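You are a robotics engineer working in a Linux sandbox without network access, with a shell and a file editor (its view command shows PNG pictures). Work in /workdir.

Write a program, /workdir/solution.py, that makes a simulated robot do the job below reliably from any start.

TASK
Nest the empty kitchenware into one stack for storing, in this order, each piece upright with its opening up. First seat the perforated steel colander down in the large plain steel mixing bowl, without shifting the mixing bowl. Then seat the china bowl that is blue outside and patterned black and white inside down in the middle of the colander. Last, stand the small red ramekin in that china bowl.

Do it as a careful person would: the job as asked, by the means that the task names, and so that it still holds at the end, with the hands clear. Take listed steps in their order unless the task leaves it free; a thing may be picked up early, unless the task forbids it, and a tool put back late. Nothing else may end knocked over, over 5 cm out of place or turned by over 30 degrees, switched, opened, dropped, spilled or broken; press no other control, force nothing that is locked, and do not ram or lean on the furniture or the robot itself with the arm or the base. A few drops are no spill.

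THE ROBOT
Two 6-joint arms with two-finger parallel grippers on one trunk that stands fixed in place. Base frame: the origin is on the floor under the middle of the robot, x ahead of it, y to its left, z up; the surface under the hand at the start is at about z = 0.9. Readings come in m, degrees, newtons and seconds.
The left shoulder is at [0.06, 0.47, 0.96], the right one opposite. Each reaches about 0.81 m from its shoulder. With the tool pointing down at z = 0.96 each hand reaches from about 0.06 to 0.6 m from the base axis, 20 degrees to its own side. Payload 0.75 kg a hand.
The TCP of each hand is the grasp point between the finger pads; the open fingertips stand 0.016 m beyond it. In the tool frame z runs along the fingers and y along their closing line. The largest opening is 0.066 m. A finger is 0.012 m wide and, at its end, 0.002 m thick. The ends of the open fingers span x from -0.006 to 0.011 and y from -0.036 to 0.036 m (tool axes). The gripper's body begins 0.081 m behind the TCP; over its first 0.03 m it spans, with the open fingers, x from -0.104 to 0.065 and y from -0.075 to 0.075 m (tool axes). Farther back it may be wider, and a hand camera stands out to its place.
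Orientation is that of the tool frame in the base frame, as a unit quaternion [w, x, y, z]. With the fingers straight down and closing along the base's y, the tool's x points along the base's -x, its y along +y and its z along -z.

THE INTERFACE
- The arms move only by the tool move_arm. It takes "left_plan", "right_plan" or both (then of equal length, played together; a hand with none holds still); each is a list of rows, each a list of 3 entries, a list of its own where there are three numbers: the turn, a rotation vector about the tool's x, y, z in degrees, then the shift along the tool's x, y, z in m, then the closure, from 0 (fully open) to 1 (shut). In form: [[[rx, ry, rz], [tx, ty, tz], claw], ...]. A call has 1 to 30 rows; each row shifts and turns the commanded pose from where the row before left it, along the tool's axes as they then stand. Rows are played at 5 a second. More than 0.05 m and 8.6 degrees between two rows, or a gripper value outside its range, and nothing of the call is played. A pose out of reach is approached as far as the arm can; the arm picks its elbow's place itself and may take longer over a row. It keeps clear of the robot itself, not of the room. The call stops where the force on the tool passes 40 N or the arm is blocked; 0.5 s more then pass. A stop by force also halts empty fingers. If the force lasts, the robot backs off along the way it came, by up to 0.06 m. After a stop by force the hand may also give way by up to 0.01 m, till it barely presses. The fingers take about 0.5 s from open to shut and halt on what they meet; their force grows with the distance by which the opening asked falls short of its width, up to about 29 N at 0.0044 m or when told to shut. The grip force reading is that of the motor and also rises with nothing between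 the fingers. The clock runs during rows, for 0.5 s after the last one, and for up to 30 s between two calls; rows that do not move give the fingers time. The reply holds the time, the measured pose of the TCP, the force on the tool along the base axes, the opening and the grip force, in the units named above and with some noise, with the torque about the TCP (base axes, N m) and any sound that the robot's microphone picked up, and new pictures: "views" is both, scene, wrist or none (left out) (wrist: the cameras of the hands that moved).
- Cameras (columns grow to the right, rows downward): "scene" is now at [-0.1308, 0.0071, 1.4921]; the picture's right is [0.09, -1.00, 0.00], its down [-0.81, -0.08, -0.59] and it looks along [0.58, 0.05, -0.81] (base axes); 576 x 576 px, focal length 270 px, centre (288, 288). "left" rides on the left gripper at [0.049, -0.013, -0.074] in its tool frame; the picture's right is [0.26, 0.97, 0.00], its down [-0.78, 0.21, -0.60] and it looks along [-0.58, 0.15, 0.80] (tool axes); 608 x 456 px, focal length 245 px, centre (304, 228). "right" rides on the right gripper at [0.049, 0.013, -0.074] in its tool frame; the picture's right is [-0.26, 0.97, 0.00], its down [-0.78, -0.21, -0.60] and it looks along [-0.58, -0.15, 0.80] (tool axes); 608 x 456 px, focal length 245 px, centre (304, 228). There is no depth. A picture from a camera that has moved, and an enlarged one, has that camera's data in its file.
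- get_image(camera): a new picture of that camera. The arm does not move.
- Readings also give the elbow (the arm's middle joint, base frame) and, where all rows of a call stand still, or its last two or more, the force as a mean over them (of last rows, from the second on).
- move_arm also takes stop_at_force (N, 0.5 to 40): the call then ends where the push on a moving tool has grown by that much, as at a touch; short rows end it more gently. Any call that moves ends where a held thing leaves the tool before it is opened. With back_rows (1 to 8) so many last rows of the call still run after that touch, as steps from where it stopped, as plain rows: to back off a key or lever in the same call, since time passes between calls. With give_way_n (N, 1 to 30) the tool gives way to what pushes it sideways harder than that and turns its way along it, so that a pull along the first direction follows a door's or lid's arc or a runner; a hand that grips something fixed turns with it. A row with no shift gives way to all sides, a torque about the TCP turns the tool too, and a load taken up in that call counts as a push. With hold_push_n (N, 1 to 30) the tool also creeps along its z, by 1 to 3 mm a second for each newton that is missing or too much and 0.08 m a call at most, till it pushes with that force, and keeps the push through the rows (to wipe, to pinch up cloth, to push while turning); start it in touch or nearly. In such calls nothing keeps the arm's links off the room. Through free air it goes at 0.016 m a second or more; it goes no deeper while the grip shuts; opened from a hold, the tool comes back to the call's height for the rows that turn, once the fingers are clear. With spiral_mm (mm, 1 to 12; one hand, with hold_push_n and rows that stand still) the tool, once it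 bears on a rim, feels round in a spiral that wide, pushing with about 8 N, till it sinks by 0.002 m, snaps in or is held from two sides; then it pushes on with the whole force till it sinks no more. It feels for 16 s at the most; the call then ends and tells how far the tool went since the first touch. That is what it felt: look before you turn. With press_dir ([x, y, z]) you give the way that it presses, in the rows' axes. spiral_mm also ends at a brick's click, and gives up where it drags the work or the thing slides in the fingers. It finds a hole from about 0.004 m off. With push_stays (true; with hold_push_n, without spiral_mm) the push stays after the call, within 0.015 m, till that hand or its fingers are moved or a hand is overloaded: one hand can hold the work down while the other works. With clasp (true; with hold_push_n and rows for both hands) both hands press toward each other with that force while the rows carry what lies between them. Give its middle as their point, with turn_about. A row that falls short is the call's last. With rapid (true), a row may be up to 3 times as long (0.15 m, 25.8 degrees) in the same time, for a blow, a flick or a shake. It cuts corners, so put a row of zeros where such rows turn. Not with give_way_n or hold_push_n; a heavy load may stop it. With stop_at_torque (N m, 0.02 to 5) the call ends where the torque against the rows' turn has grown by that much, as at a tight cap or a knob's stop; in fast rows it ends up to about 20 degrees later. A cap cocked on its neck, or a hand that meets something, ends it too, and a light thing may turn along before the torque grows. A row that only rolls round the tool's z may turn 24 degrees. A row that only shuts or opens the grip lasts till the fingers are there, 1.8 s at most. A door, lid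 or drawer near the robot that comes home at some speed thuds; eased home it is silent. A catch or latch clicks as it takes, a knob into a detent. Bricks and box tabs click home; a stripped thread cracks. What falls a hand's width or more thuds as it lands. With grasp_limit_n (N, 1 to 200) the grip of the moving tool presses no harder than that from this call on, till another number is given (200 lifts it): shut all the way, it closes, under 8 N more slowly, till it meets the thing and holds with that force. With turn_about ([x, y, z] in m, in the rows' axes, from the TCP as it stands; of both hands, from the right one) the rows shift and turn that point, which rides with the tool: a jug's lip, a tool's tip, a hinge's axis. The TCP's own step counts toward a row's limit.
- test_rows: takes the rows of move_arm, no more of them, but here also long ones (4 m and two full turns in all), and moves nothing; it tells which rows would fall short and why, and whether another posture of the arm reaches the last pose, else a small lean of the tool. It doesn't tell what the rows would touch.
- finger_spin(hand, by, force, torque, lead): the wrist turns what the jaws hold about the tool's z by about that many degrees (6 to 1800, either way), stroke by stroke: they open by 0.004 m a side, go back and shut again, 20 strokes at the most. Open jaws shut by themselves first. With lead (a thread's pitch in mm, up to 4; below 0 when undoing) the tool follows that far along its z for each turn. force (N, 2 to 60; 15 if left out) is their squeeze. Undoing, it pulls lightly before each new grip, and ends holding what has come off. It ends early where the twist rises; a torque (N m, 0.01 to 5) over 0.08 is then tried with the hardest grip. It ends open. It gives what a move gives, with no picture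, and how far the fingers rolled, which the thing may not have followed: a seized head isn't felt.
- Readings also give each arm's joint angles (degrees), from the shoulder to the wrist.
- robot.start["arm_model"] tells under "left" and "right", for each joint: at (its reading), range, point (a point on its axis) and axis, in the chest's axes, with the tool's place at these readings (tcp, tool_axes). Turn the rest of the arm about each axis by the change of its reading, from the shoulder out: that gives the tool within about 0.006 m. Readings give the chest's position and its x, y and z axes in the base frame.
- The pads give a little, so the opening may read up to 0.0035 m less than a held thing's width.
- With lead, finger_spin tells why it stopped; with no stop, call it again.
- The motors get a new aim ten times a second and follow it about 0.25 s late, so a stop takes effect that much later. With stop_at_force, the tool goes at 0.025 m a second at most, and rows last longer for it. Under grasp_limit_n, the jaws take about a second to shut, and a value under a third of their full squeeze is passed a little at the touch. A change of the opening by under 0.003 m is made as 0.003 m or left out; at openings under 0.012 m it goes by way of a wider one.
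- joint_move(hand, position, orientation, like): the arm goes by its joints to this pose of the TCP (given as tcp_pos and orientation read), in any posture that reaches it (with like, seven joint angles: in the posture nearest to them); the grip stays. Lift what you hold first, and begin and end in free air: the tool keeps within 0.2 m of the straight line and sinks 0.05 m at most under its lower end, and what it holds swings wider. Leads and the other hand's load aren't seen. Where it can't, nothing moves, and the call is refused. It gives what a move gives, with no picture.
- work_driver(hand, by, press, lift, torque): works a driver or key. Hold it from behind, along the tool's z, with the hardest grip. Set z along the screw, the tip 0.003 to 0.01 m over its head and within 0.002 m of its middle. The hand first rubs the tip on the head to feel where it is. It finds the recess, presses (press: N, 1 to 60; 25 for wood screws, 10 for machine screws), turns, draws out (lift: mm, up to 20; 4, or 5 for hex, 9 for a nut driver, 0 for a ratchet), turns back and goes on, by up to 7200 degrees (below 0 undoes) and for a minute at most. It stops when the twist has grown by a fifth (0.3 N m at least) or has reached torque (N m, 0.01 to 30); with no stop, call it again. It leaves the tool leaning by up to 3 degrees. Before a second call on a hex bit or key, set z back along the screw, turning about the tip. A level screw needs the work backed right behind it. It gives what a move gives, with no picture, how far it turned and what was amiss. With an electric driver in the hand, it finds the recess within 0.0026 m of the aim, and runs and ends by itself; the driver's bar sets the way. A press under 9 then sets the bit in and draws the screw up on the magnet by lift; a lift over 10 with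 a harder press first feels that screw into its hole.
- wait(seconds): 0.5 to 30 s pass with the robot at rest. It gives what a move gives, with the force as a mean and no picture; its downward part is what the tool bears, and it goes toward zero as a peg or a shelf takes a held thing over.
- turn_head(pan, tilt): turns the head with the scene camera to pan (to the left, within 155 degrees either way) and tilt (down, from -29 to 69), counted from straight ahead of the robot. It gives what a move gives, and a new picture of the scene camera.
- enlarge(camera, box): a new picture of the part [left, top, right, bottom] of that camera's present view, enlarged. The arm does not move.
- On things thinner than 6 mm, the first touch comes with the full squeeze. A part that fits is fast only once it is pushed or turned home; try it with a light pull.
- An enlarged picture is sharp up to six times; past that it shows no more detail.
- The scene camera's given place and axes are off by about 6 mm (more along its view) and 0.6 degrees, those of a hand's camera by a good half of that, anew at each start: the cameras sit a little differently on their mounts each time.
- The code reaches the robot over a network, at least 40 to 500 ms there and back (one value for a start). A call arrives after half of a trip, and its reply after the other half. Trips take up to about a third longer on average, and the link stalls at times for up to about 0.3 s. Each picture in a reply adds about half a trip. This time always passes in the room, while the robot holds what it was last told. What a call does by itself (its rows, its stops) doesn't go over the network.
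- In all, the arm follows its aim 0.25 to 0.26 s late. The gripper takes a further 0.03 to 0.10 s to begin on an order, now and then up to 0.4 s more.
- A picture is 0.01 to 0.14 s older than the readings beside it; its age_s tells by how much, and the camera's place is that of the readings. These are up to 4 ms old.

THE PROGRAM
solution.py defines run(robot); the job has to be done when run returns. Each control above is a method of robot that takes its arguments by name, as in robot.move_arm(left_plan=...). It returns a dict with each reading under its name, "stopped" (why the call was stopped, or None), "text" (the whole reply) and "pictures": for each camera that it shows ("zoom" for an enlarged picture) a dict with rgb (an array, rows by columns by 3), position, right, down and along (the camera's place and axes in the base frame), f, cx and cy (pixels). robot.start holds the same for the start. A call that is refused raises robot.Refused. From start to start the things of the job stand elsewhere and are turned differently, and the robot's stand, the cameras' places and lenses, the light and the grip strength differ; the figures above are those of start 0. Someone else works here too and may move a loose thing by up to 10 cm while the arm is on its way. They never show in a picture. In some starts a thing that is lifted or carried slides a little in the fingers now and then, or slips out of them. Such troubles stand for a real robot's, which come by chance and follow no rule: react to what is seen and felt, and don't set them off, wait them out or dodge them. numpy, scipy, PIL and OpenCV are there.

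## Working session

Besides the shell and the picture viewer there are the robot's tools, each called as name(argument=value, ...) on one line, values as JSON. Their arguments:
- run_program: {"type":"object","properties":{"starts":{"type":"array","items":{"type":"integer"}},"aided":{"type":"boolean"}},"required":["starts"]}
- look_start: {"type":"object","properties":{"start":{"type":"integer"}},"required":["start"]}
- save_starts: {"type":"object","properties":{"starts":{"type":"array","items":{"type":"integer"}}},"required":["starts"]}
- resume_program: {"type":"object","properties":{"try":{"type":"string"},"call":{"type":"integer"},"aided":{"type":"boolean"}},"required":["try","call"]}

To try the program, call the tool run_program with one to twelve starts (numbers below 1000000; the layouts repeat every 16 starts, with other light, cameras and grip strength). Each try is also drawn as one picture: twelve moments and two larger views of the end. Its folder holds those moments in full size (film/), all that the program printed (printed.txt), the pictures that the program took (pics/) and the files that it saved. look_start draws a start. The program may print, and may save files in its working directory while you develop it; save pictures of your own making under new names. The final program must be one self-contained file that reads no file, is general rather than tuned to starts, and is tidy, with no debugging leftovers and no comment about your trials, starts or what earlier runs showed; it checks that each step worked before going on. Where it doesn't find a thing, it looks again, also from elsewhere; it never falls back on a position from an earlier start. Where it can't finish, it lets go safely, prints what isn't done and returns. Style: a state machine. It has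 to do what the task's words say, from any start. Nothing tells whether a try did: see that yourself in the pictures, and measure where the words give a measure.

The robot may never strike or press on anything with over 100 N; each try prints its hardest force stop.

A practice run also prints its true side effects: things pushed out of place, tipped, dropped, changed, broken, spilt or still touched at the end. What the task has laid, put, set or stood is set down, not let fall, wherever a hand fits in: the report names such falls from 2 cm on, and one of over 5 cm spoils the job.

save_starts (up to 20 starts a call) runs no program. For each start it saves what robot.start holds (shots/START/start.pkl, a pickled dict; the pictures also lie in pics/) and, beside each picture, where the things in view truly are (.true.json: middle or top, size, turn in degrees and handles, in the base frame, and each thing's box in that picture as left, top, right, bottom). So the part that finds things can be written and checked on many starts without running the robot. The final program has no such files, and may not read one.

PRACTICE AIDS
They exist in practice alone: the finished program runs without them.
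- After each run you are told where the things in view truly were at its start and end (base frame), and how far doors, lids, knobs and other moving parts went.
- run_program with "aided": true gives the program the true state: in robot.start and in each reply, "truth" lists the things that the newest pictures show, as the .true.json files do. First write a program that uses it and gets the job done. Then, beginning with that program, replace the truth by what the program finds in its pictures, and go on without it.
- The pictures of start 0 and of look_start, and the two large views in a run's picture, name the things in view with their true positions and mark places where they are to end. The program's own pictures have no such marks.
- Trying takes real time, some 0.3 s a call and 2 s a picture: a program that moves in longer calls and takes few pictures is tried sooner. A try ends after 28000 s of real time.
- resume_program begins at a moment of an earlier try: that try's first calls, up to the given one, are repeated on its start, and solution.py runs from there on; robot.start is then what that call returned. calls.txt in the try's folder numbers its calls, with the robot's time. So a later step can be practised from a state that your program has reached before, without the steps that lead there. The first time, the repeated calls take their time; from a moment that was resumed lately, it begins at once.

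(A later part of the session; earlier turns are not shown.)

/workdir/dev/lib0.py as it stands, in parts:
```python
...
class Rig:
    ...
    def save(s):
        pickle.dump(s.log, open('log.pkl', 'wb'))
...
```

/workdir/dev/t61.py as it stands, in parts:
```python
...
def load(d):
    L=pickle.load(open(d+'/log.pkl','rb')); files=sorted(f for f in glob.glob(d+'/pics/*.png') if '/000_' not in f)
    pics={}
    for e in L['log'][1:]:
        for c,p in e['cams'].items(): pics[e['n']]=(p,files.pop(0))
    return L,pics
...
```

```bash
cd /workdir && sed -n 960,1407p solution.py
```

```text
    def run(self):
        state = self.survey
        while state and self.setbacks <= MAX_SETBACKS + 3:
            try:
                state = state()
            except (Setback, self.robot.Refused) as problem:
                print(f'{self.ware.name}: {problem}')
                self.setbacks += 1
                state = self.recover
        left = [ware.name for ware in ORDER[max(1, len(self.stack)):]]
        print(f'Not done: nesting the {", the ".join(left)}.' if left else 'All pieces are nested.')

    @property
    def landmark(self):
        """The piece that has the top rim of the stack."""
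        return self.stack[:2][-1]

    @property
    def seat(self):
        return seat_in(self.stack[-1], self.ware)

    # ------------------------------------------------------------ looking

    def look_round(self, ware, z, known, area):
        """Look from the head for an upright piece with its rim at the height z."""
        for pan, tilt in HEAD_POSES:
            self.head.face(pan, tilt)
            sighting = self.head.search(ware, z, known, area)
            if sighting:
                return sighting._replace(rim=Rim(self.head.whole.at_height(sighting.rim.centre, z), UP))
        return None

    def scout(self, ware, z, known, area):
        """Look for it with the hand cameras; a Setback if they don't see it either."""
        for arm in reversed(self.arms):
            camera = self.hand_cameras[arm]
            for x, y in SCOUTED:
                arm.travel([arm.lookout(np.array([x, arm.sign * y, z]))], 0.04)
                camera.look()
                sighting = camera.search(ware, z, known, area)
                if sighting:
                    break
            arm.park()
            if sighting:
                return sighting._replace(rim=camera.levelled(sighting.rim, z))
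        raise Setback(f'the {ware.name} is not to be seen')

    def find(self, ware, z, known=()):
        return self.look_round(ware, z, known, WORK_AREA) or self.scout(ware, z, known, WORK_AREA)

    def look_into_stack(self):
        """The present piece, if it lies in the stack; then also note how the stack has settled under it."""
        seat = self.seat
        views = self.stack_views(seat)
        rim = self.fit_in_stack(views, seat, 0.008, 4.0, strict=True)
        if not rim or np.linalg.norm(rim.centre - seat.centre) > 0.06 or rim.centre[2] < seat.centre[2] - 0.015:
            return None
        sighting = Sighting(rim, None) if self.ware.colour else steel_sighting(views[0], self.ware, rim)
        if sighting:
            self.settle_stack(views, rim)
        return sighting

    def look_onto_stack(self):
        """The colander, if it lies on the wall of the mixing bowl and holds that tipped."""
        if self.ware is not COLANDER or not self.origin or self.landmark_from_head():
            return None
        centre = self.landmark.rim.centre
        for place in likely_places(self.head.whole, COLANDER, centre[2] + PROPPED, area_round(centre, MOST_SHIFT), 3):
            guess = Rim(place, UP)
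            view = self.head.zoom(rim_points(COLANDER, guess), 0.035)
            rim = fit_rim([view], COLANDER, guess, 0.016, 6.0, strict=True, tries=300)
            sighting = rim and rim.centre[2] > centre[2] + 0.4 * PROPPED and steel_sighting(view, COLANDER, rim)
            if sighting:
                return sighting
        return None

    def rim_from_hand(self):
        """The present piece, as the camera of the hand that hovers over it places it."""
        view = self.hand_cameras[self.arm].look()
        rim = fit_rim([view], self.ware, self.rim, 0.014, 3.5, strict=not self.setbacks)
        if not rim or np.linalg.norm((rim.centre - self.rim.centre) * [1, 1, 0.5]) > 0.035 + 0.01 * self.setbacks:
            raise Setback('it is not where it was')
        return rim

    def landmark_from_head(self):
        ware, rim = self.landmark
        self.head.face(*HEAD_POSES[0])
        return fit_rim([self.head.zoom(rim_points(ware, rim), 0.03)], ware, rim, ON_COUNTER, 1.0)

    def shift_stack(self, rim):
        """Take note of where the landmark now is."""
        shift = (rim.centre - self.landmark.rim.centre) * [1, 1, 0]
        self.stack = [Standing(ware, Rim(old.centre + shift, old.axis)) for ware, old in self.stack]

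    def settle_stack(self, views, rim):
        """The same, by what shows of it round the present piece."""
        before = self.landmark.rim
        under = Rim(np.r_[rim.centre[:2], before.centre[2]], before.axis)
        seen = self.fit_landmark(views, rim, before, 2.0) or self.fit_landmark(views, rim, under, 2.0)
        if seen:
            if level_distance(seen.centre, before.centre) > 0.015:
                print('The mixing bowl has shifted.')
            self.shift_stack(seen)
            if self.landmark.ware is COLANDER:
                self.stack[1] = Standing(COLANDER, seen)

    def stack_views(self, rim):
        """Close views of the stack and of the present piece about this pose."""
        points = np.concatenate([rim_points(*self.landmark), rim_points(self.ware, rim)])
        return [camera.zoom(points, 0.025) for camera in self.witnesses]

    def fit_in_stack(self, views, guess, shift, tilt, strict=False):
        """The present piece, over or in the stack; searched for more widely if it isn't near the guess."""
        views = [view.into(*self.landmark) for view in views]
        return (fit_rim(views, self.ware, guess, shift, tilt, least=0.15, strict=strict)
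                or fit_rim(views, self.ware, guess, 0.025, 14.0, strict=strict))

    def first_sight(self, guess):
        """Views of the held piece over the stack, and its rim; if the cameras disagree, the scene camera's alone."""
        for cameras in (self.witnesses, [self.head]):
            self.witnesses = cameras
            views = self.stack_views(guess)
            rim = self.fit_in_stack(views, guess, 0.014, 3.0)
            if rim and degrees_between(rim.axis, guess.axis) < 18:
                return views, rim
        raise Setback('it does not show over the stack')

    def next_sight(self, guess):
        """The same on the way down; where the hand hides the piece, the arm's readings must do."""
        views = self.stack_views(guess)
        rim = self.fit_in_stack(views, guess, 0.006, 3.0)
        near = rim and np.linalg.norm(rim.centre - guess.centre) < 0.012 + 0.2 * self.ware.radius
        return views, rim if near else guess

    def fit_landmark(self, views, rim, guess, tilt):
        """The landmark, as it shows past the present piece."""
        views = [view.past(self.ware, rim) for view in views]
        return fit_rim(views, self.landmark.ware, guess, ON_COUNTER, tilt, least=0.15)

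    def is_seated(self, rim):
        """Whether the present piece is upright and down in the middle; judged more mildly after several setbacks."""
        tilt, miss = (9, 0.015) if self.setbacks < 3 else (15, 0.025)
        off = foot_of(self.ware, rim) - foot_of(self.ware, self.seat)
        return degrees_between(rim.axis, UP) < tilt and np.linalg.norm(off) < miss

    def has_come_nearer(self, place):
        """Whether the present piece is nearer to a place than when it was first taken."""
        first = self.origin.frame.p if self.origin else self.rim.centre
        return level_distance(self.rim.centre, place) < level_distance(first, place) - 0.03

    # ------------------------------------------------------------ holding

    def pinch_pose(self, rim):
        return chained(rim_frame(rim, self.pinch.outward), self.pinch.astride)

    def grip_on(self, rim):
        pose = self.arm.pose
        return chained(inverse(rim_frame(rim, pose.p - rim.centre)), pose)

    def held_frame(self, grip):
        return chained(self.arm.pose, inverse(grip))

    def check_hold(self):
        if not self.arm.holding:
            raise Setback('it is not in the fingers')
        if self.arm.gap > PRIED_GAP:
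            raise Setback('it hangs askew in the fingers')

    def feel(self):
        """Measure with the hand camera how the piece sits in the fingers; it mostly pivots about the pinch."""
        self.check_hold()
        view, frame = self.hand_cameras[self.arm].look(), self.held_frame(self.pinch.grip)
        pivot = frame.p + self.ware.radius * frame.R[:, 0]
        for shift, tilt in ((0.005, 6.0), (0.008, 14.0)):
            rim = fit_rim([view], self.ware, rim_of(frame), shift, tilt, least=0.1, pivot=pivot, tries=400)
            if rim:
                change = chained(inverse(self.grip), self.grip_on(rim))
                self.grip, self.read_grip = chained(self.grip, change), chained(self.read_grip, change)
                return

    def seating(self, side=None):
        return plan_seating(self.arm, self.ware, self.pinch.body, self.grip, self.read_grip, self.stack, side)

    def put_back(self):
        """Take the held piece back the way it came, and set it where it was taken."""
        arm, way = self.arm, self.way_up + self.way_over
        reached = way[:1 + np.argmin([np.linalg.norm(pose.p - arm.pose.p) for pose in way])]
        up, over = reached[:len(self.way_up)], reached[len(self.way_up):]
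        back = over[::-1] + up[-1:]
        if up[1:] and arm.gap > PRIED_GAP:      # it hangs lower, and has to be rolled onto its foot
            raised = [Pose(pose.p + self.ware.radius * UP, pose.R) for pose in back]
            back = [arm.leant(pose, pose.p) for pose in raised]
            up = rolling_up(arm, self.ware, up[0], self.rim, self.pinch.outward)
        if over:
            arm.travel(back, 0.016)
        if up[1:]:
            arm.travel(up[:0:-1], 0.008)
        with suppress(Setback):
            arm.steer(up[:1], 0.004)

    def let_go(self):
        """Open the fingers a little, draw them off the rim and take the hand away."""
        arm = self.arm
        if arm.opening == 0:
            least = min(arm.gap + 0.005, FULL_GAP)
            if self.ware.release_gap > LOOSE_GAP:
                arm.set_gap(max(LOOSE_GAP, least))
                arm.steer([backed(arm.pose, 0.016)], 0.006)
            arm.set_gap(max(self.ware.release_gap, least))
        rise = top_of(self.stack) + 0.1 - arm.pose.p[2]
        if rise > 0:
            steps = ((0.014, 0.006, 0), (0.04, 0.006, 0), (0.04, max(0.02, rise - 0.04), EASE))
            poses = []
            for back, up, ease in steps:
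                pose = Pose(backed(arm.pose, back).p + up * UP, arm.pose.R)
                poses.append(arm.leant(pose, backed(pose, -TIP).p, ease))
            arm.steer(poses[:2], 0.008)
            arm.travel(poses[2:], 0.02)
        arm.park()

    def park(self):
        for arm in self.arms:
            arm.park()

    # ------------------------------------------------------------ states

    def survey(self):
        """Find the mixing bowl, and level the scene camera on it."""
        self.park()
        z = COUNTER_Z + MIXING_BOWL.height
        guess = self.find(MIXING_BOWL, z).rim
        seen = fit_rim([self.head.zoom(rim_points(MIXING_BOWL, guess), 0.03)], MIXING_BOWL, guess, 0.016, 2.0)
        if not seen:
            raise Setback('it does not show from the head')
        self.stack = [Standing(MIXING_BOWL, self.head.levelled(seen, z))]
        self.head.align(seen, self.landmark.rim)
        return self.next_piece

    def next_piece(self):
        """Take the hands away and turn to the first piece that is not nested yet."""
        self.park()
        if len(self.stack) == len(ORDER):
            return None
        if self.ware is not ORDER[len(self.stack)]:
            self.ware, self.setbacks = ORDER[len(self.stack)], 0
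            self.rim = self.origin = self.pinch = None
            for arm in self.arms:
                arm.reserve = RESERVE
        return self.locate

    def locate(self):
        """Find the piece; one that has been worked on may lie in the stack or on it."""
        ware, inside = self.ware, None
        self.witnesses, self.tipped = [self.head], False
        if self.rim:
            self.head.face(*HEAD_POSES[0])
            inside = self.look_into_stack()
        sighting = inside or self.look_onto_stack() or self.find(ware, COUNTER_Z + ware.height, self.stack)
        self.rim, self.handles = sighting
        if self.is_seated(self.rim):
            return self.inspect
        if inside:
            return self.choose_pinch if ware is COLANDER else self.straighten
        return self.locate_stack

    def locate_stack(self):
        """Find the stack anew; if it doesn't show upright, the piece may have come to lie against it."""
        seen = self.landmark_from_head()
        if not seen:
            print('The stack is not where it was.')
            ware, (centre, _) = self.landmark
            wanted = ware, centre[2], [Standing(self.ware, self.rim)], area_round(centre, MOST_SHIFT)
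            sighting = self.look_round(*wanted)
            self.tipped = not sighting and self.has_come_nearer(centre)
            if self.tipped:
                return self.choose_pinch
            self.shift_stack((sighting or self.scout(*wanted)).rim)
            seen = self.landmark_from_head()
        if seen:
            self.shift_stack(seen)
        return self.choose_pinch

    def choose_pinch(self):
        """Choose the hand and the pinch for the piece."""
        failed = self.pinch if self.setbacks >= 3 else None
        pinches = [plan_pinch(arm, self.ware, self.rim, self.handles, self.stack, self.tipped, failed)
                   for arm in ([self.origin.arm] if self.tipped else self.arms)]
        if not any(pinches):
            raise Setback('no hand reaches it')
        self.pinch = min(filter(None, pinches), key=lambda pinch: pinch.cost)
        self.arm = self.pinch.arm
        return self.approach if self.tipped else self.sight_stack

    def sight_stack(self):
        """Line up the camera of the free hand on the stack."""
        ware, rim = self.landmark
        free_arm, = (arm for arm in self.arms if arm is not self.arm)
        free_arm.opening = FULL_GAP
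        free_arm.travel([free_arm.lookout(rim.centre)], 0.04)
        camera = self.hand_cameras[free_arm]
        rough = fit_rim([camera.look()], ware, rim, 0.025, 3.0) or rim
        seen = fit_rim([camera.zoom(rim_points(ware, rough), 0.03)], ware, rim, 0.025, 3.0, strict=True, tries=500)
        if seen:
            camera.align(seen, rim)
            self.witnesses.append(camera)
        return self.approach

    def approach(self):
        """Bring the open fingers over the place of the pinch."""
        arm = self.arm
        hover = backed(self.pinch_pose(self.rim), self.ware.pinch_depth + HOVER)
        above = hover.p + max(0.03, top_of(self.stack) + 0.1 - hover.p[2]) * UP
        arm.opening = self.pinch.gap
        arm.travel([arm.leant(Pose(above, hover.R), above), hover])
        return self.close_in

    def close_in(self):
        """Find the rim with the hand camera and put the fingers astride it."""
        arm = self.arm
        rim = self.rim_from_hand()
        goal = self.pinch_pose(rim)
        arm.steer([backed(goal, self.ware.pinch_depth + 0.015), backed(goal, 0.008)], 0.012)
        arm.steer([goal], 0.006)
        if np.linalg.norm(arm.pose.p - goal.p) > 0.012:
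            raise Setback('the fingers did not get round its rim')
        self.grip = self.pinch.grip
        self.read_grip = Pose(self.grip.p + (rim.centre - self.rim.centre) * UP, self.grip.R)
        return self.grasp

    def grasp(self):
        """Shut the fingers on the wall."""
        self.way_up, self.way_over = [self.arm.pose], []
        self.origin = self.origin or Origin(self.arm, self.held_frame(self.pinch.astride))
        self.arm.set_gap(0.0)
        self.check_hold()
        return self.lift

    def lift(self):
        """Raise the piece, and check that it is still well in the fingers."""
        self.way_up += rise_over(self.arm, self.ware, self.read_grip, self.stack)
        self.arm.travel(self.way_up[1:], 0.014)
        self.feel()
        if backed(self.grip, -TIP).p[2] > -0.4 * self.ware.pinch_depth:
            raise Setback('it has slid in the fingers')
        return self.set_aside if self.tipped else self.carry

    def carry(self):
        """Bring the piece over the stack."""
        self.side = self.seating().side
        self.way_over = swing_over(self.arm, self.ware, self.read_grip, self.seat.centre, self.side, top_of(self.stack))
        self.arm.travel(self.way_over, 0.022)
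        self.feel()
        return self.lower

    def lower(self):
        """Lower the piece in ever shorter steps, measuring it and the stack after each, until it is down."""
        arm, ware = self.arm, self.ware
        error = None                # the tool's true pose, in the frame of the one that is read
        landings = 0
        for _ in range(14):
            self.check_hold()
            self.way_over.append(arm.pose)
            guess = rim_of(self.held_frame(self.read_grip))
            views, rim = self.next_sight(guess) if error else self.first_sight(guess)
            self.read_grip = self.grip_on(rim)
            error = error or chained(inverse(self.read_grip), self.grip)
            self.grip = chained(self.read_grip, error)
            seen = self.fit_landmark(views, rim, self.landmark.rim, 0.5)
            if not seen and foot_of(ware, rim)[2] > top_of(self.stack) and self.setbacks < 3:
                raise Setback('the stack does not show under it')
            nudged = seen and level_distance(seen.centre, self.landmark.rim.centre) > 0.002
            if nudged:
                self.shift_stack(seen)
            seating = self.seating(self.side)
            height = foot_of(ware, rim)[2] - foot_of(ware, rim_of(seating.frame))[2]
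            if arm.pose.p[2] - arm.aim.p[2] > HELD_UP:
                arm.travel([arm.pose], 0.014)
                break
            if height < (0.009 if nudged else TOUCHDOWN) or landings == 4:
                break
            landings += height < 0.011
            left = 0.43 * height if height >= 0.011 else 0.002
            aim = Pose(seating.frame.p + left * UP, seating.frame.R)
            goal = carrying(arm, ware, self.read_grip, aim, min(EASE, left / 4))
            arm.steer([goal], np.clip(height / 8, 0.004, 0.014))
        if height + seating.rise > MOST_DROP:
            raise Setback('it does not go down into the stack')
        return self.release

    def release(self):
        """Leave the piece in the stack."""
        self.let_go()
        return self.inspect

    def inspect(self):
        """Check that the piece is seated."""
        sighting = self.look_into_stack()
        if not sighting:
            raise Setback('it does not show in the stack')
        if not self.is_seated(sighting.rim):
            raise Setback('it sits crooked in the stack')
        self.stack.append(Standing(self.ware, sighting.rim))
        return self.next_piece

    def straighten(self):
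        """Draw a piece that lies crooked in the stack to the middle, with the fingertips on its floor."""
        ware = self.ware
        arm = self.arm = min(self.arms, key=lambda arm: level_distance(arm.shoulder, self.seat.centre))
        start, end = (foot_of(ware, rim) + ware.floor_at(0) * rim.axis for rim in (self.rim, self.seat))
        for point in (start, end):
            if headroom(placed(arm.pointing(point), hand_points(TIPS_GAP)), self.stack, 0.0) < -PRESS:
                raise Setback('it lies crooked where no hand fits in')
        hover, above = (arm.pointing(np.r_[start[:2], top_of(self.stack) + rise], EASE) for rise in (HOVER, 0.085))
        arm.opening = TIPS_GAP
        arm.travel([above, hover])
        offset = foot_of(ware, self.rim_from_hand()) - foot_of(ware, self.rim)
        start, end = start + offset, end + offset
        arm.steer([arm.pointing(start + rise * UP) for rise in (0.06, 0.015)], 0.012)
        arm.steer([arm.pointing(point - PRESS * UP) for point in (start, end)], 0.003)
        arm.travel([arm.pointing(end + 0.06 * UP), above], 0.012)
        arm.park()
        return self.inspect

    def set_aside(self):
        """Have the piece put back where it first stood, a little farther from the stack."""
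        arm, ware, (place, axes) = self.arm, self.ware, self.origin.frame
        place = place + 0.025 * heading(bearing(place - self.seat.centre))
        over = swing_over(arm, ware, self.read_grip, place, bearing(axes[:, 0]), top_of(self.stack))
        self.way_up = [carrying(arm, ware, self.grip, Pose(place, axes), 0.0), over[-1]]
        self.way_over = over[::-1]
        raise Setback('it had to be lifted off the stack')

    def recover(self):
        """Empty the hand and take it away; then begin anew with the piece, or give up."""
        if self.arm:
            if self.arm.holding and self.arm.stops < 3:
                self.put_back()
            self.let_go()
        if self.setbacks > MAX_SETBACKS:
            self.park()
            return None
        return self.next_piece if self.stack else self.survey


def run(robot):
    Job(robot).run()
```

View /tmp/ends.png

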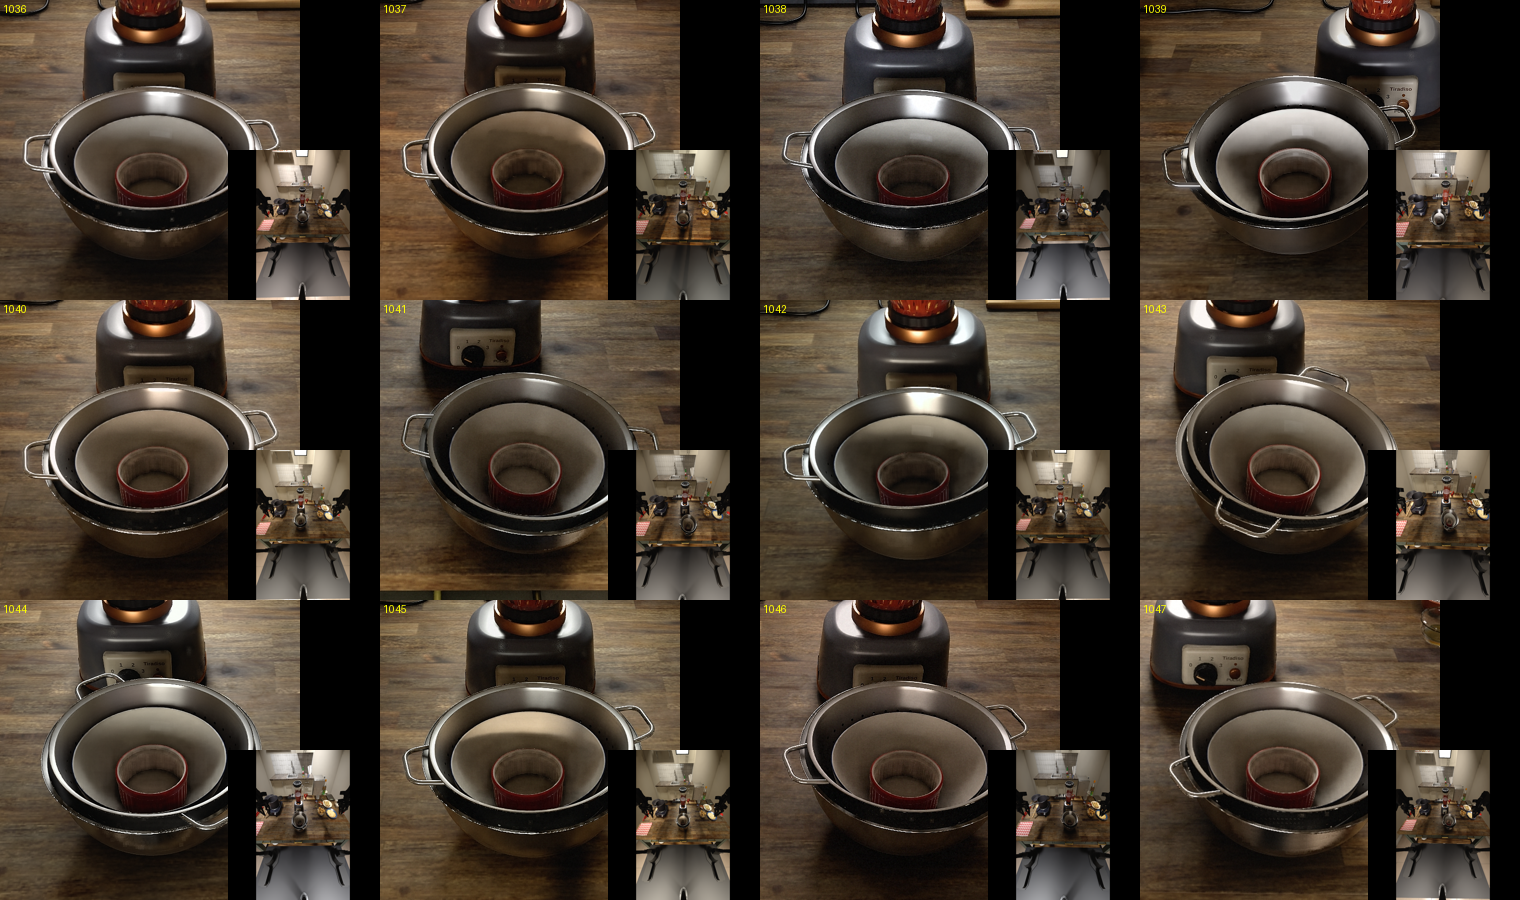

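```bash
cd /workdir/runs/044_start1039 && python3 -c "
from PIL import Image, ImageDraw
names=['pics/073_right','pics/112_right','film/05_100s','film/08_167s']
m=Image.new('RGB',(1216,456+608))
for i,n in enumerate(names):
    im=Image.open(f'{n}.png').convert('RGB')
    if i>1:
        print(im.size)
        w,h=im.size
        im=im.crop((int(w*.45),int(h*.25),w,int(h*.8))).resize((608,608),Image.LANCZOS)
    ImageDraw.Draw(im).text((5,5),n,fill=(255,255,0))
    m.paste(im,((i%2)*608,(i//2)*456))
m.save('/tmp/m1039.png')
"; cd /workdir; cat dev/mk.sh dev/mkr.sh; cat dev/dev_tail.py; ls dev; cat dev/exp_slip.py
```

```text
(640, 400)
(640, 400)
#!/bin/sh
cd /workdir/dev
cat p1_base.py p2_vision.py p3_arm.py p4_plan.py p5_job.py > core.py
if [ "$1" = final ]; then cp core.py ../solution.py; else cat core.py dev_tail.py > ../solution.py; fi
python3 -m py_compile ../solution.py
#!/bin/sh
cd /workdir/dev
cat p1_base.py p2_vision.py p3_arm.py p4_plan.py p5_job.py > core.py
(cat core.py dev_tail.py; echo "_WINDOW=(0.145,0.195); _EARLY=0; _GIVEUP=4; _CANDS=['$1']"; cat exp_rim.py; [ -n "$1" ] && cat exp_replay.py exp_auto.py) > ../solution.py
python3 -m py_compile ../solution.py


# ======== development wrapper (not part of the final program) ========
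import pickle as _pk, time as _time, traceback as _tb, sys as _sys
np.set_printoptions(precision=1, suppress=True, linewidth=200)
_NAMES = {'mixing bowl': 'steel mixing bowl', 'colander': 'colander', 'china bowl': 'serving bowl', 'ramekin': 'ramekin'}
_S = dict(truth={}, log=[], fits=[], clock=0, n=0, job=None, pic=None, score=0, mix=None)

_START0 = {'arm_model': {'left': {'at': [-0.12, -19.28, 0.0, 90.73, 0.08, 108.84, -0.17], 'range': [[-175.0, 175.0], [-104.0, 70.0], [0.0, 0.0], [2.0, 178.0], [-175.0, 175.0], [-105.0, 126.0], [-175.0, 175.0]], 'point': [[0.06, 0.47, -0.048], [0.06, 0.47, 0.0], [0.06, 0.47, 0.0], [0.0172, 0.4699, 0.3028], [0.2068, 0.4703, 0.3664], [0.3016, 0.4705, 0.3982], [0.3011, 0.4704, 0.2935]], 'axis': [[0.0, 0.0, -1.0], [-0.0021, 1.0, 0.0], [0.0, 0.0, 0.0], [-0.0021, 1.0, 0.0], [-0.9481, -0.002, -0.318], [-0.0017, 1.0, -0.0013], [0.0052, 0.0013, 1.0]], 'slides': [False, False, False, False, False, False, False], 'tcp': [0.3006, 0.4703, 0.1985], 'tool_axes': [[-1.0, 0.0005, 0.0044], [0.0005, 1.0, -0.0013], [-0.0044, -0.0013, -1.0]]}, 'right': {'at': [0.03, -19.27, 0.0, 90.76, -0.12, 108.89, 0.08], 'range': [[-175.0, 175.0], [-104.0, 70.0], [0.0, 0.0], [2.0, 178.0], [-175.0, 175.0], [-105.0, 126.0], [-175.0, 175.0]], 'point': [[0.06, -0.47, -0.0481], [0.06, -0.47, 0.0], [0.06, -0.47, 0.0], [0.0172, -0.47, 0.3028], [0.2069, -0.4699, 0.3663], [0.3017, -0.4699, 0.3981], [0.301, -0.4701, 0.2933]], 'axis': [[0.0, 0.0, 1.0], [-0.0006, 1.0, 0.0], [0.0, 0.0, 0.0], [-0.0006, 1.0, 0.0], [0.9483, 0.0006, 0.3174], [0.0001, 1.0, -0.002], [-0.0066, -0.002, -1.0]], 'slides': [False, False, False, False, False, False, False], 'tcp': [0.3004, -0.4702, 0.1983], 'tool_axes': [[-1.0, 0.0022, 0.0058], [0.0022, 1.0, -0.002], [-0.0058, -0.002, -1.0]]}}}

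class _Spy:
    def __init__(s, robot):
        s._r = robot; s.start = robot.start; s.Refused = robot.Refused
        s._note('start', {}, robot.start)
    def _note(s, name, kw, r):
        if r.get('pictures'):
            _S['pic'] = _S['n']
            _S['truth'].update({t['name']: dict(t, n=_S['n']) for t in r.get('truth') or []})
        _S['clock'] = r.get('clock', _S['clock'])
        d = {k: v for k, v in r.items() if k != 'pictures'}
        d.update(call=name, kw=kw, n=_S['n'], cams={c: {k: v for k, v in p.items() if k != 'rgb'} for c, p in (r.get('pictures') or {}).items()})
        _S['log'].append(d)
    def __getattr__(s, name):
        def f(**kw):
            r = getattr(s._r, name)(**kw)
            _S['n'] += 1
            s._note(name, kw, r)
            if name == 'move_arm':
                h = 'left' if 'left_plan' in kw else 'right'
                arm = [a for a in _S['job'].arms if a.hand == h][0]
                snd = [l for l in r['text'].split('\n') if 'sound' in l.lower() or 'thud' in l.lower()]
                print(f"   #{_S['n']} {h[0]} t={r['clock']} p={np.array(r[h+'_tcp_pos'])*1000} lag={(np.array(r[h+'_tcp_pos'])-arm.aim.p)*1000} F={np.linalg.norm(r[h+'_force']):.0f} gap={r[h+'_finger_gap']*1000:.1f} over={arm.overreach(arm.aim)*1000:.0f}", r['stopped'] or '', *snd)
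            return r
        return f

def _true(ware):
    return _S['truth'].get(_NAMES[ware.name])

_view = Camera.view
def _v(self, picture):
    v = _view(self, picture); v.n = _S['pic']; v.cam = self.name
    return v
Camera.view = _v
_judged = judged
def judged(ware, rim, score, strict):
    _S['score'] = score; _S['rim'] = rim
    return _judged(ware, rim, score, strict)
_fit_rim = fit_rim
def fit_rim(views, ware, guess, shift, tilt, **kw):
    f = _fit_rim(views, ware, guess, shift, tilt, **kw)
    t = _true(ware); rim = _S['rim']
    mid = rim.centre - ware.height / 2 * rim.axis
    err = f"err={(mid - t['centre']) * 1000} true={np.array(t['centre'])*1000} tilt {t['tilt']}{'' if t['n'] >= views[0].n else ' OLD'}" if t else f'at {mid*1000}'
    print(f"   #{views[0].n} fit {ware.name[:3]} {''.join(v.cam[0] for v in views)} s={_S['score']:.2f}{'' if f else ' FAIL'} move={(rim.centre - guess.centre) * 1000} axis={np.degrees(rim.axis[:2])} {err}")
    _S['fits'].append(dict(n=views[0].n, ware=ware.name, guess=tuple(guess), shift=shift, tilt=tilt, kw=kw, rim=tuple(rim), ok=bool(f), support=_S['score'], truth=t, state=_S.get('state'),
        views=[dict(n=v.n, cam=v.cam, eye=v.eye, axes=v.axes, free=np.packbits(v.free > .5)) for v in views]))
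    return f

def _wrap(name, fmt):
    g = globals()[name]
    def w(*a, **k):
        r = g(*a, **k)
        s = fmt(r, *a)
        if s: print('     ', name, s)
        return r
    globals()[name] = w
def _g(g): return f"[r {g.p[0]*1000:.0f} d {-(g.p+TIP*g.R[:,2])[2]*1000:.0f} {np.degrees(np.arcsin(-g.R[:2,2])).round()}]"
_wrap('find_handles', lambda r, *a: f'{np.degrees(r[0]):.0f} {r[1]:.2f}')
_wrap('looks_like_steel', lambda r, *a: '' if r else 'NO')
_wrap('speckle', lambda r, *a: f'{r:.3f}')
_wrap('colour_match', lambda r, *a: f'{r[0]:.2f}' if len(r) == 1 else '')
_wrap('plan_pinch', lambda r, *a: f'{r.arm.hand} {np.degrees(bearing(r.outward)):.0f} {_g(r.astride)} gap {r.gap} cost {r.cost*1000:.1f}' if r else '')
def _seat(r, arm, ware, body, grip, rg, stack, side=None):
    if grip is rg: return
    seat = foot_of(ware, seat_in(stack[-1], ware)); goal = foot_of(ware, rim_of(r.frame))
    now = foot_of(ware, rim_of(chained(arm.pose, inverse(rg))))
    return f'side {np.degrees(wrapped(r.side - bearing(arm.shoulder - seat))):.0f} tip {np.degrees(np.arcsin(r.frame.R[2,0])):.0f} foot {(goal - seat)*1000} now {(now - goal)*1000} grip {_g(grip)} read {_g(rg)}'
_wrap('plan_seating', _seat)

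def _state(name):
    g = getattr(Job, name)
    def w(self, *a, **k):
        print(f'== {name} {self.ware.name} t={_S["clock"]}'); _S['state'] = name
        return g(self, *a, **k)
    setattr(Job, name, w)
for _n in 'survey locate locate_stack set_aside sight_stack approach close_in grasp lift carry lower straighten release inspect give_up recover put_back finish'.split():
    if hasattr(Job, _n): _state(_n)

def _preset(job, spy):
    job.head.face(*HEAD_POSES[0])
    def tr(w): return Rim(np.array(_true(w)['centre']) + w.height / 2 * UP, UP)
    seen = fit_rim([job.head.zoom(rim_points(COLANDER, tr(COLANDER)), 0.03)], COLANDER, tr(COLANDER), 0.01, 2.0)
    job.stack = [Standing(MIXING_BOWL, Rim(np.r_[seen.centre[:2], 1.025], UP)), Standing(COLANDER, seen)]
    job.ware, job.rim, job.setbacks = CHINA_BOWL, tr(CHINA_BOWL), 1
    job.survey = job.next_piece

def run(robot):
    spy = _Spy(robot)
    out = _sys.stdout
    with open('dev.txt', 'w') as fh:
        _sys.stdout = fh
        try:
            if 'arm_model' not in spy.start:
                print('RESUME', list(spy.start))
                spy.start = dict(_START0, **spy.start)
            _S['job'] = Job(spy)
            if spy.start['clock'] > 1: _preset(_S['job'], spy)
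            _S['job'].run()
            for w in ORDER:
                t = _true(w)
                if t: print(' END', w.name, t['centre'], 'tilt', t['tilt'], t['foot_top_z'])
        except Exception:
            print(_tb.format_exc()); print(_tb.format_exc()[-600:], file=out)
        finally:
            _sys.stdout = out
            _pk.dump(dict(log=_S['log'], fits=_S['fits']), open('log.pkl', 'wb'))
    print(''.join(l for l in open('dev.txt') if l[0] not in ' =')[-900:])
core.py
dev_tail.py
dev_tail_plain.py
e1.py
e2.py
e3.py
e_r2.py
ed.py
ends.py
exp_auto.py
exp_margin.py
exp_pry.py
exp_replay.py
exp_resume.py
exp_rim.py
exp_slip.py
exp_topple.py
fv.py
kin.py
lib0.py
lint.py
mk.sh
mkr.sh
mont.py
old1
old2
old3
old4
old5
old6
old7
old8
p1_base.py
p2_vision.py
p3_arm.py
p4_plan.py
p5_job.py
rel.py
sh.py
shifts.py
slips.py
solution_v1.py
solution_v2.py
solution_v3.py
solution_v4.py
summ.py
t1.py
t10.py
t11.py
t12.py
t13.py
t14.py
t15.py
t16.py
t17.py
t18.py
t19.py
t2.py
t20.py
t21.py
t22.py
t23.py
t24.py
t25.py
t3.py
t30.py
t31.py
t32.py
t33.py
t4.py
t40.py
t41.py
t42.py
t43.py
t44.py
t45.py
t46.py
t47.py
t48.py
t5.py
t50.py
t51.py
t51b.py
t52.py
t53.py
t54.py
t6.py
t60.py
t61.py
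t62.py
t63.py
t64.py
t65.py
t7.py
t8.py
t8b.py
t9.py
tools.py

_rng = np.random.default_rng()
_play = Arm.play
def _p(self, poses):
    job = _S['job']
    if job.ware is _WARE and self is job.arm and _S.get('state') in ('lift', 'carry') and not _S.get('lost'):
        if 'when' not in _S: _S['when'] = ('lift', _rng.uniform(.75, .95)) if _rng.random() < _PLIFT else ('carry', _rng.uniform(.1, .8))
        if _S['when'][0] == _S['state']:
            _S['lost'] = True; k = int(_S['when'][1] * len(poses)); h = self.hand + '_plan'
            _play(self, poses[:k])
            rest = (poses[k:] + poses[-1:] * 8)[:12]
            r = self.robot.move_arm(**{h: [self.row(p) for p in rest]}, grasp_limit_n=1); self.read(r); self.aim = self.pose
            if self.gap > EMPTY_GAP: self.set_gap(0.03); self.set_gap(0.0)
            self.read(self.robot.move_arm(**{h: [self.row(self.aim)] * 5}, grasp_limit_n=200))
            self.robot.get_image(camera='scene')
            print('LOST', _S['when'][0], round(_S['when'][1], 2), 'tcp', (self.pose.p * 1000).round(), *[(w.name[:3], _true(w)['centre'], _true(w)['tilt']) for w in (MIXING_BOWL, _WARE)])
            raise Setback('lost on purpose')
    _play(self, poses)
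Arm.play = _p
_np = Job.next_piece
def _n2(self):
    if len(self.stack) > ORDER.index(_WARE) or self.setbacks > _GIVEUP: return None
    return _np(self)
Job.next_piece = _n2
```

View /tmp/m1039.png

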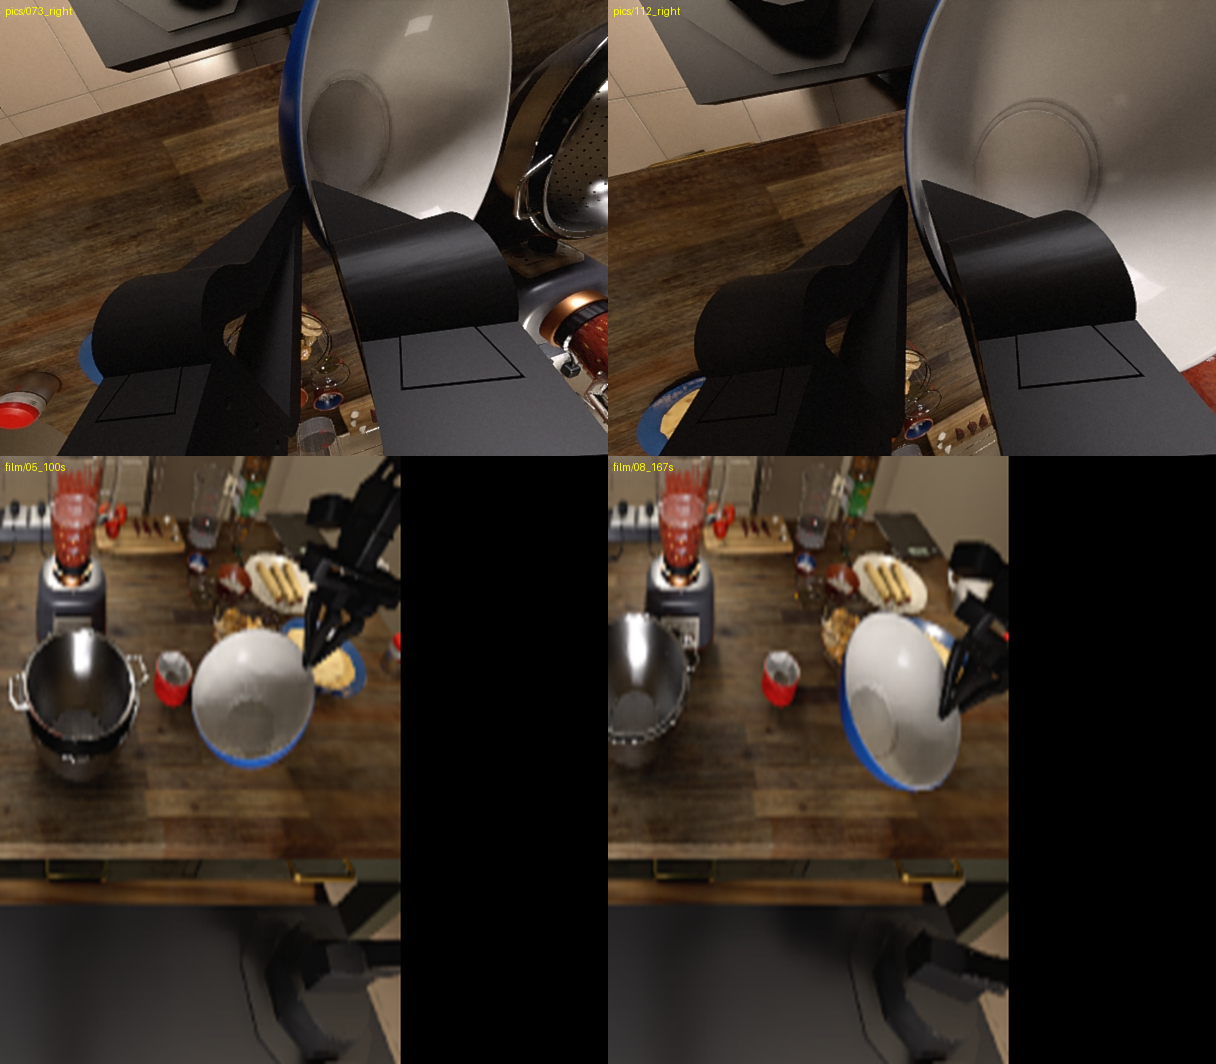

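```bash
cd /workdir && cat dev/t65.py | head -70; echo ------; cat dev/lib0.py | head -60; echo -----; cat dev/fv.py | head -40; ls runs | wc -l; ls runs/*/log.pkl | wc -l; nproc
```

```text
import os; os.environ['OMP_NUM_THREADS']=os.environ['OPENBLAS_NUM_THREADS']='1'
from t61 import *
import multiprocessing as mp, cv2
cv2.setNumThreads(1)
VAR={'now':((.003,6.,False,150),(.008,14.,False,150)),
     'strict':((.003,6.,True,150),(.008,14.,False,500)),
     'mid':((.005,6.,True,400),(.008,14.,False,500)),
     'mid2':((.005,6.,False,400),(.008,14.,False,400))}
def do(d):
    try: L,pics=load(d)
    except Exception: return []
    out=[]
    for f in L['fits']:
        if 'pivot' in f['kw'] and f['shift']==0.003:
            w=[x for x in ORDER if x.name==f['ware']][0]; g=Rim(*f['guess'])
            try: vs=[mkview(pics,v) for v in f['views']]
            except Exception: continue
            res={}
            for k,stages in VAR.items():
                r=None; t0=time.time()
                for sh,ti,st,tr in stages:
                    r=core.fit_rim(vs,w,g,sh,ti,least=.1,pivot=f['kw']['pivot'],strict=st,tries=tr)
                    if r: break
                res[k]=(bool(r),S['s'],degrees_between(S['r'].axis,g.axis),S['r'].axis,(S['r'].centre-g.centre)*1000,time.time()-t0)
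            out.append((d.split('/')[-1],f['n'],w.name,f['truth']['tilt'] if f['truth'] else None,res))
    return out
if __name__=='__main__':
    ds=[d for p in('021','022','025','039','040','041','043') for d in sorted(glob.glob(f'../runs/{p}_*'))]
    with mp.Pool() as p: R=sum(p.map(do,ds,1),[])
    pickle.dump(R,open('/tmp/feel.pkl','wb'))
    for w in('colander','china bowl','ramekin'):
        Q=[r for r in R if r[2]==w]; print(w,len(Q))
        for k in VAR:
            best=[max(r[4].values(),key=lambda x:x[1]) for r in Q]
            e=np.array([degrees_between(r[4][k][3],b[3]) for r,b in zip(Q,best)])
            te=np.array([abs(degrees_between(r[4][k][3],UP)-r[3]) for r in Q if r[3] is not None and r[4][k][0]])
            print('  ',k,'ok',sum(r[4][k][0] for r in Q),'score',np.percentile([r[4][k][1] for r in Q],[5,25,50]).round(2).tolist(),'off best>4deg',(e>4).sum(),'>8',(e>8).sum(),'tilt err',np.percentile(te,[50,90,97,100]).round(1).tolist(),'t',round(np.mean([r[4][k][5] for r in Q]),2))
------
import pickle
import numpy as np
from scipy.spatial.transform import Rotation as Rot
np.set_printoptions(precision=4, suppress=True, linewidth=160)

def quat_R(q):
    return Rot.from_quat([q[1], q[2], q[3], q[0]]).as_matrix()

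def unit(v):
    v = np.asarray(v, float)
    return v / np.linalg.norm(v)

def frame(z, y):
    z = unit(z); y = np.asarray(y, float); y = unit(y - z * (y @ z))
    return np.column_stack([np.cross(y, z), y, z])

DOWN = frame([0, 0, -1], [0, 1, 0])

class Rig:
    def __init__(s, robot):
        s.robot = robot
        s.log = []
        s.last = robot.start
        s.rec('start', robot.start)
        s.cmd = {h: s.pose(h) for h in ('left', 'right')}
        s.claw = {'left': 0.0, 'right': 0.0}
    def rec(s, tag, r):
        d = dict(r); d['tag'] = tag
        s.log.append(d)
        if 'left_tcp_pos' in r: s.last = r
        return r
    def save(s):
        pickle.dump(s.log, open('log.pkl', 'wb'))
    def pose(s, h):
        return np.array(s.last[h + '_tcp_pos'], float), quat_R(s.last[h + '_orientation'])
    def rows(s, h, p, R, claw=None, step=0.03, turn=7.0):
        p0, R0 = s.cmd[h]
        p = np.asarray(p, float)
        rv = Rot.from_matrix(R0.T @ R).as_rotvec()
        n = int(max(1, np.ceil(np.linalg.norm(p - p0) / step), np.ceil(np.degrees(np.linalg.norm(rv)) / turn)))
        if claw is not None: s.claw[h] = claw
        out = []; Rc = R0
        for i in range(n):
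            out.append([np.degrees(rv / n).tolist(), (Rc.T @ (p - p0) / n).tolist(), s.claw[h]])
            Rc = Rc @ Rot.from_rotvec(rv / n).as_matrix()
        s.cmd[h] = (p, R)
        return out
    def go(s, h, p, R, claw=None, step=0.03, turn=7.0, still=1, views='none', tag='', **kw):
        rows = s.rows(h, p, R, claw, step, turn) + [[[0, 0, 0], [0, 0, 0], s.claw[h]]] * still
        while rows:
            part, rows = rows[:30], rows[30:]
            r = s.rec(tag, s.robot.move_arm(**{h + '_plan': part}, views='none' if rows else views, **kw))
            if r['stopped']: break
        pm, Rm = s.pose(h)
        print(tag, h, 'cmd', np.asarray(p), 'err', (pm - p) * 1000, 'rot', np.degrees(Rot.from_matrix(Rm @ R.T).as_rotvec()).round(1), 'F', r[h + '_force'], 'T', r[h + '_torque'], 'gap', r[h + '_finger_gap'], r[h + '_grasp_force'], r['stopped'], 't', r['clock'])
        return r
    def zoom(s, pic, P, half, tag, cam='scene'):
        d = np.asarray(P) - pic['position']
        z = d @ pic['along']
        u = pic['cx'] + pic['f'] * (d @ pic['right']) / z
-----
"""fv.py RUN_START cols scale n1 n2 ...: overlays of the fits made at these calls"""
from tools import *
import glob, core
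from core import *
WN={w.name:w for w in ORDER}
def rundir(r):
    a,b=r.split('_'); return f'/workdir/runs/{int(a):03d}_start{b}'
def getlog(r): return pickle.load(open(rundir(r)+'/log.pkl','rb'))
def picfile(r,log,n):
    d=log['log'][n]; cam=list(d['cams'])[0]
    k=sum(len(x['cams']) for x in log['log'][1:n])
    files=sorted(f for f in glob.glob(rundir(r)+'/pics/*.png') if '/000_' not in f)
    assert files[k].endswith(cam+'.png'),(files[k],cam)
    return files[k],cam
def view_of(r,log,f,k=0):
    d=f['views'][k]
    fn,cam=picfile(r,log,d['n'])
    pic=dict(log['log'][d['n']]['cams'][cam]); pic['rgb']=np.asarray(Image.open(fn).convert('RGB'))
    v=View(pic); v.axes=d['axes']; v.eye=d['eye']
    v.free=np.unpackbits(d['free'])[:v.free.size].reshape(v.free.shape).astype(np.float32)
    return v
def views_of(r,log,f): return [view_of(r,log,f,k) for k in range(len(f['views']))]
def over(v,w,rim,s=1,col=(0,255,0),im=None):
    if im is None:
        im=(255*(v.rgb/255)**.6).astype(np.uint8).copy()
        e=cv2.morphologyEx(v.free,cv2.MORPH_GRADIENT,np.ones((2,2)))>0; im[e]=(255,0,255)
        im=cv2.resize(im,None,fx=s,fy=s,interpolation=cv2.INTER_CUBIC)
    o=Outline.of_rims(v,w,rim.centre[None],rim.axis[None],120)
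    draw(im,o.pixels[0][o.seen[0]]+.5,col,s); return im
if __name__=='__main__':
    ims=[]; s=float(sys.argv[2])
    for a in sys.argv[3:]:
        r,ns=a.split(':'); log=getlog(r)
        for n in ns.split(','):
            fs=[f for f in log['fits'] if f['n']==int(n)]
            for k in range(len(fs[0]['views'])):
                v=view_of(r,log,fs[0],k); im=None
                for f,col in zip(fs,[(0,255,0),(255,255,0),(0,255,255),(255,0,0)]*3): im=over(v,WN[f['ware']],Rim(*f['rim']),s,col,im)
                ims.append(im)
    mont(ims,'/workdir/pics/a.png',int(sys.argv[1]))
225
174
2
```

```bash
cd /workdir && python3 - <<'E'
import glob,pickle,collections
c=collections.Counter()
for f in sorted(glob.glob('runs/*/log.pkl')):
    try: L=pickle.load(open(f,'rb'))
    except Exception as e: continue
    if not isinstance(L,dict): continue
    last={}
    for x in L['fits']:
        if x.get('state') in('lift','carry') and 'pivot' in x['kw']:
            last[x['n']]=x
    for x in last.values():
        c[(f.split('/')[1][:3],x['ware'],x['ok'])]+=1
runs=sorted({k[0] for k in c})
for r in runs: print(r,[(w[:3],c[(r,w,True)],c[(r,w,False)]) for w in('colander','china bowl','ramekin')])
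E
```

```text
007 [('col', 24, 0), ('chi', 22, 0), ('ram', 22, 0)]
008 [('col', 16, 0), ('chi', 16, 0), ('ram', 20, 0)]
009 [('col', 22, 0), ('chi', 21, 1), ('ram', 22, 0)]
010 [('col', 20, 0), ('chi', 20, 0), ('ram', 16, 0)]
011 [('col', 14, 0), ('chi', 14, 0), ('ram', 14, 0)]
012 [('col', 24, 0), ('chi', 24, 0), ('ram', 24, 0)]
013 [('col', 0, 0), ('chi', 0, 0), ('ram', 2, 0)]
014 [('col', 0, 0), ('chi', 0, 0), ('ram', 2, 0)]
015 [('col', 16, 0), ('chi', 16, 0), ('ram', 14, 0)]
018 [('col', 4, 0), ('chi', 4, 0), ('ram', 12, 0)]
020 [('col', 0, 0), ('chi', 2, 0), ('ram', 2, 0)]
021 [('col', 6, 0), ('chi', 9, 0), ('ram', 6, 0)]
022 [('col', 22, 0), ('chi', 22, 0), ('ram', 22, 0)]
023 [('col', 2, 0), ('chi', 0, 0), ('ram', 0, 0)]
024 [('col', 2, 0), ('chi', 0, 0), ('ram', 0, 0)]
025 [('col', 25, 0), ('chi', 23, 0), ('ram', 24, 0)]
028 [('col', 20, 0), ('chi', 0, 0), ('ram', 0, 0)]
029 [('col', 19, 0), ('chi', 0, 0), ('ram', 0, 0)]
031 [('col', 1, 0), ('chi', 0, 0), ('ram', 0, 0)]
032 [('col', 4, 0), ('chi', 0, 0), ('ram', 0, 0)]
033 [('col', 4, 0), ('chi', 0, 0), ('ram', 0, 0)]
035 [('col', 4, 0), ('chi', 0, 0), ('ram', 0, 0)]
036 [('col', 4, 0), ('chi', 0, 0), ('ram', 0, 0)]
037 [('col', 1, 0), ('chi', 0, 0), ('ram', 0, 0)]
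038 [('col', 4, 0), ('chi', 0, 0), ('ram', 0, 0)]
039 [('col', 25, 0), ('chi', 0, 0), ('ram', 0, 0)]
040 [('col', 10, 0), ('chi', 0, 0), ('ram', 0, 0)]
041 [('col', 12, 0), ('chi', 12, 0), ('ram', 0, 0)]
043 [('col', 3, 0), ('chi', 2, 0), ('ram', 2, 0)]
```

```bash
cd /workdir && cat dev/t61.py | head -40; dev/mk.sh; diff dev/core.py dev/solution_v4.py && echo core-same; cat dev/slips.py
```

```text
import pickle,glob,time
from core import *
from PIL import Image
np.set_printoptions(precision=1,suppress=True)
def load(d):
    L=pickle.load(open(d+'/log.pkl','rb')); files=sorted(f for f in glob.glob(d+'/pics/*.png') if '/000_' not in f)
    pics={}
    for e in L['log'][1:]:
        for c,p in e['cams'].items(): pics[e['n']]=(p,files.pop(0))
    return L,pics
def mkview(pics,v):
    p,f=pics[v['n']]; w=View(dict(p,rgb=np.asarray(Image.open(f).convert('RGB'))))
    w.eye,w.axes=v['eye'],v['axes']; w.free=np.unpackbits(v['free'])[:w.free.size].reshape(w.free.shape).astype(np.float32); return w
import core
_j=core.judged; S={}
def j(w,r,s,st): S['s']=s; S['r']=r; return _j(w,r,s,st)
core.judged=j
if __name__=='__main__':
  for d in sorted(glob.glob('../runs/039_*')):
    L,pics=load(d)
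    for f in L['fits']:
        if f['tilt']==6.0 and f['kw'].get('tries')==300:
            t=f['truth']; g=Rim(*f['guess'])
            if level_distance(g.centre,np.array(t['centre']))>.09: continue
            vs=[mkview(pics,v) for v in f['views']]
            out=[]
            for sh,ti,tr in((.016,6,300),(.022,6,500),(.025,8,600),((.028,.02,.014),7,600)):
                t0=time.time(); core.fit_rim(vs,COLANDER,g,sh,ti,strict=True,tries=tr); r=S['r']
                out.append(f"{S['s']:.2f} {(r.centre-g.centre)*1000} {time.time()-t0:.1f}s")
            print(d[-12:],f['n'],t['tilt'],*out,sep=' | ')
core-same
import sys,glob,re
for a in sys.argv[1:]:
  for d in sorted(glob.glob(f'/workdir/runs/{int(a):03d}_start*'),key=lambda s:int(s.split('start')[1])):
    T=open(d+'/dev.txt').read().split('\n')
    for i,l in enumerate(T):
        if l[:1] not in ' =' and ('left the tool' in l or 'not in the fingers' in l):
            b=[x for x in T[:i] if ' fit ' in x and x.split()[2]==l[:3]][-1]; p=[x for x in T[:i] if 'plan_pinch '+('left' if l[:3]=='col' else 'right') in x][-1]
            mv=[x for x in T[:i] if re.match(r'   #\d+ [lr] t=',x)]; st=[x for x in T[:i] if x.startswith('==')][-1]
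            n=[x for x in T[i:] if ' fit ' in x and x.split()[2]==l[:3]]
            print(d.split('/')[-1],st[3:],'|',b.split('true=')[1],'->',n[0].split('true=')[1] if n else '','| pinch',p.split()[2],'|',re.search(r'p=\[.*?\]',mv[-1]).group(0), re.search(r'row \d+',l).group(0) if 'row' in l else '')
```

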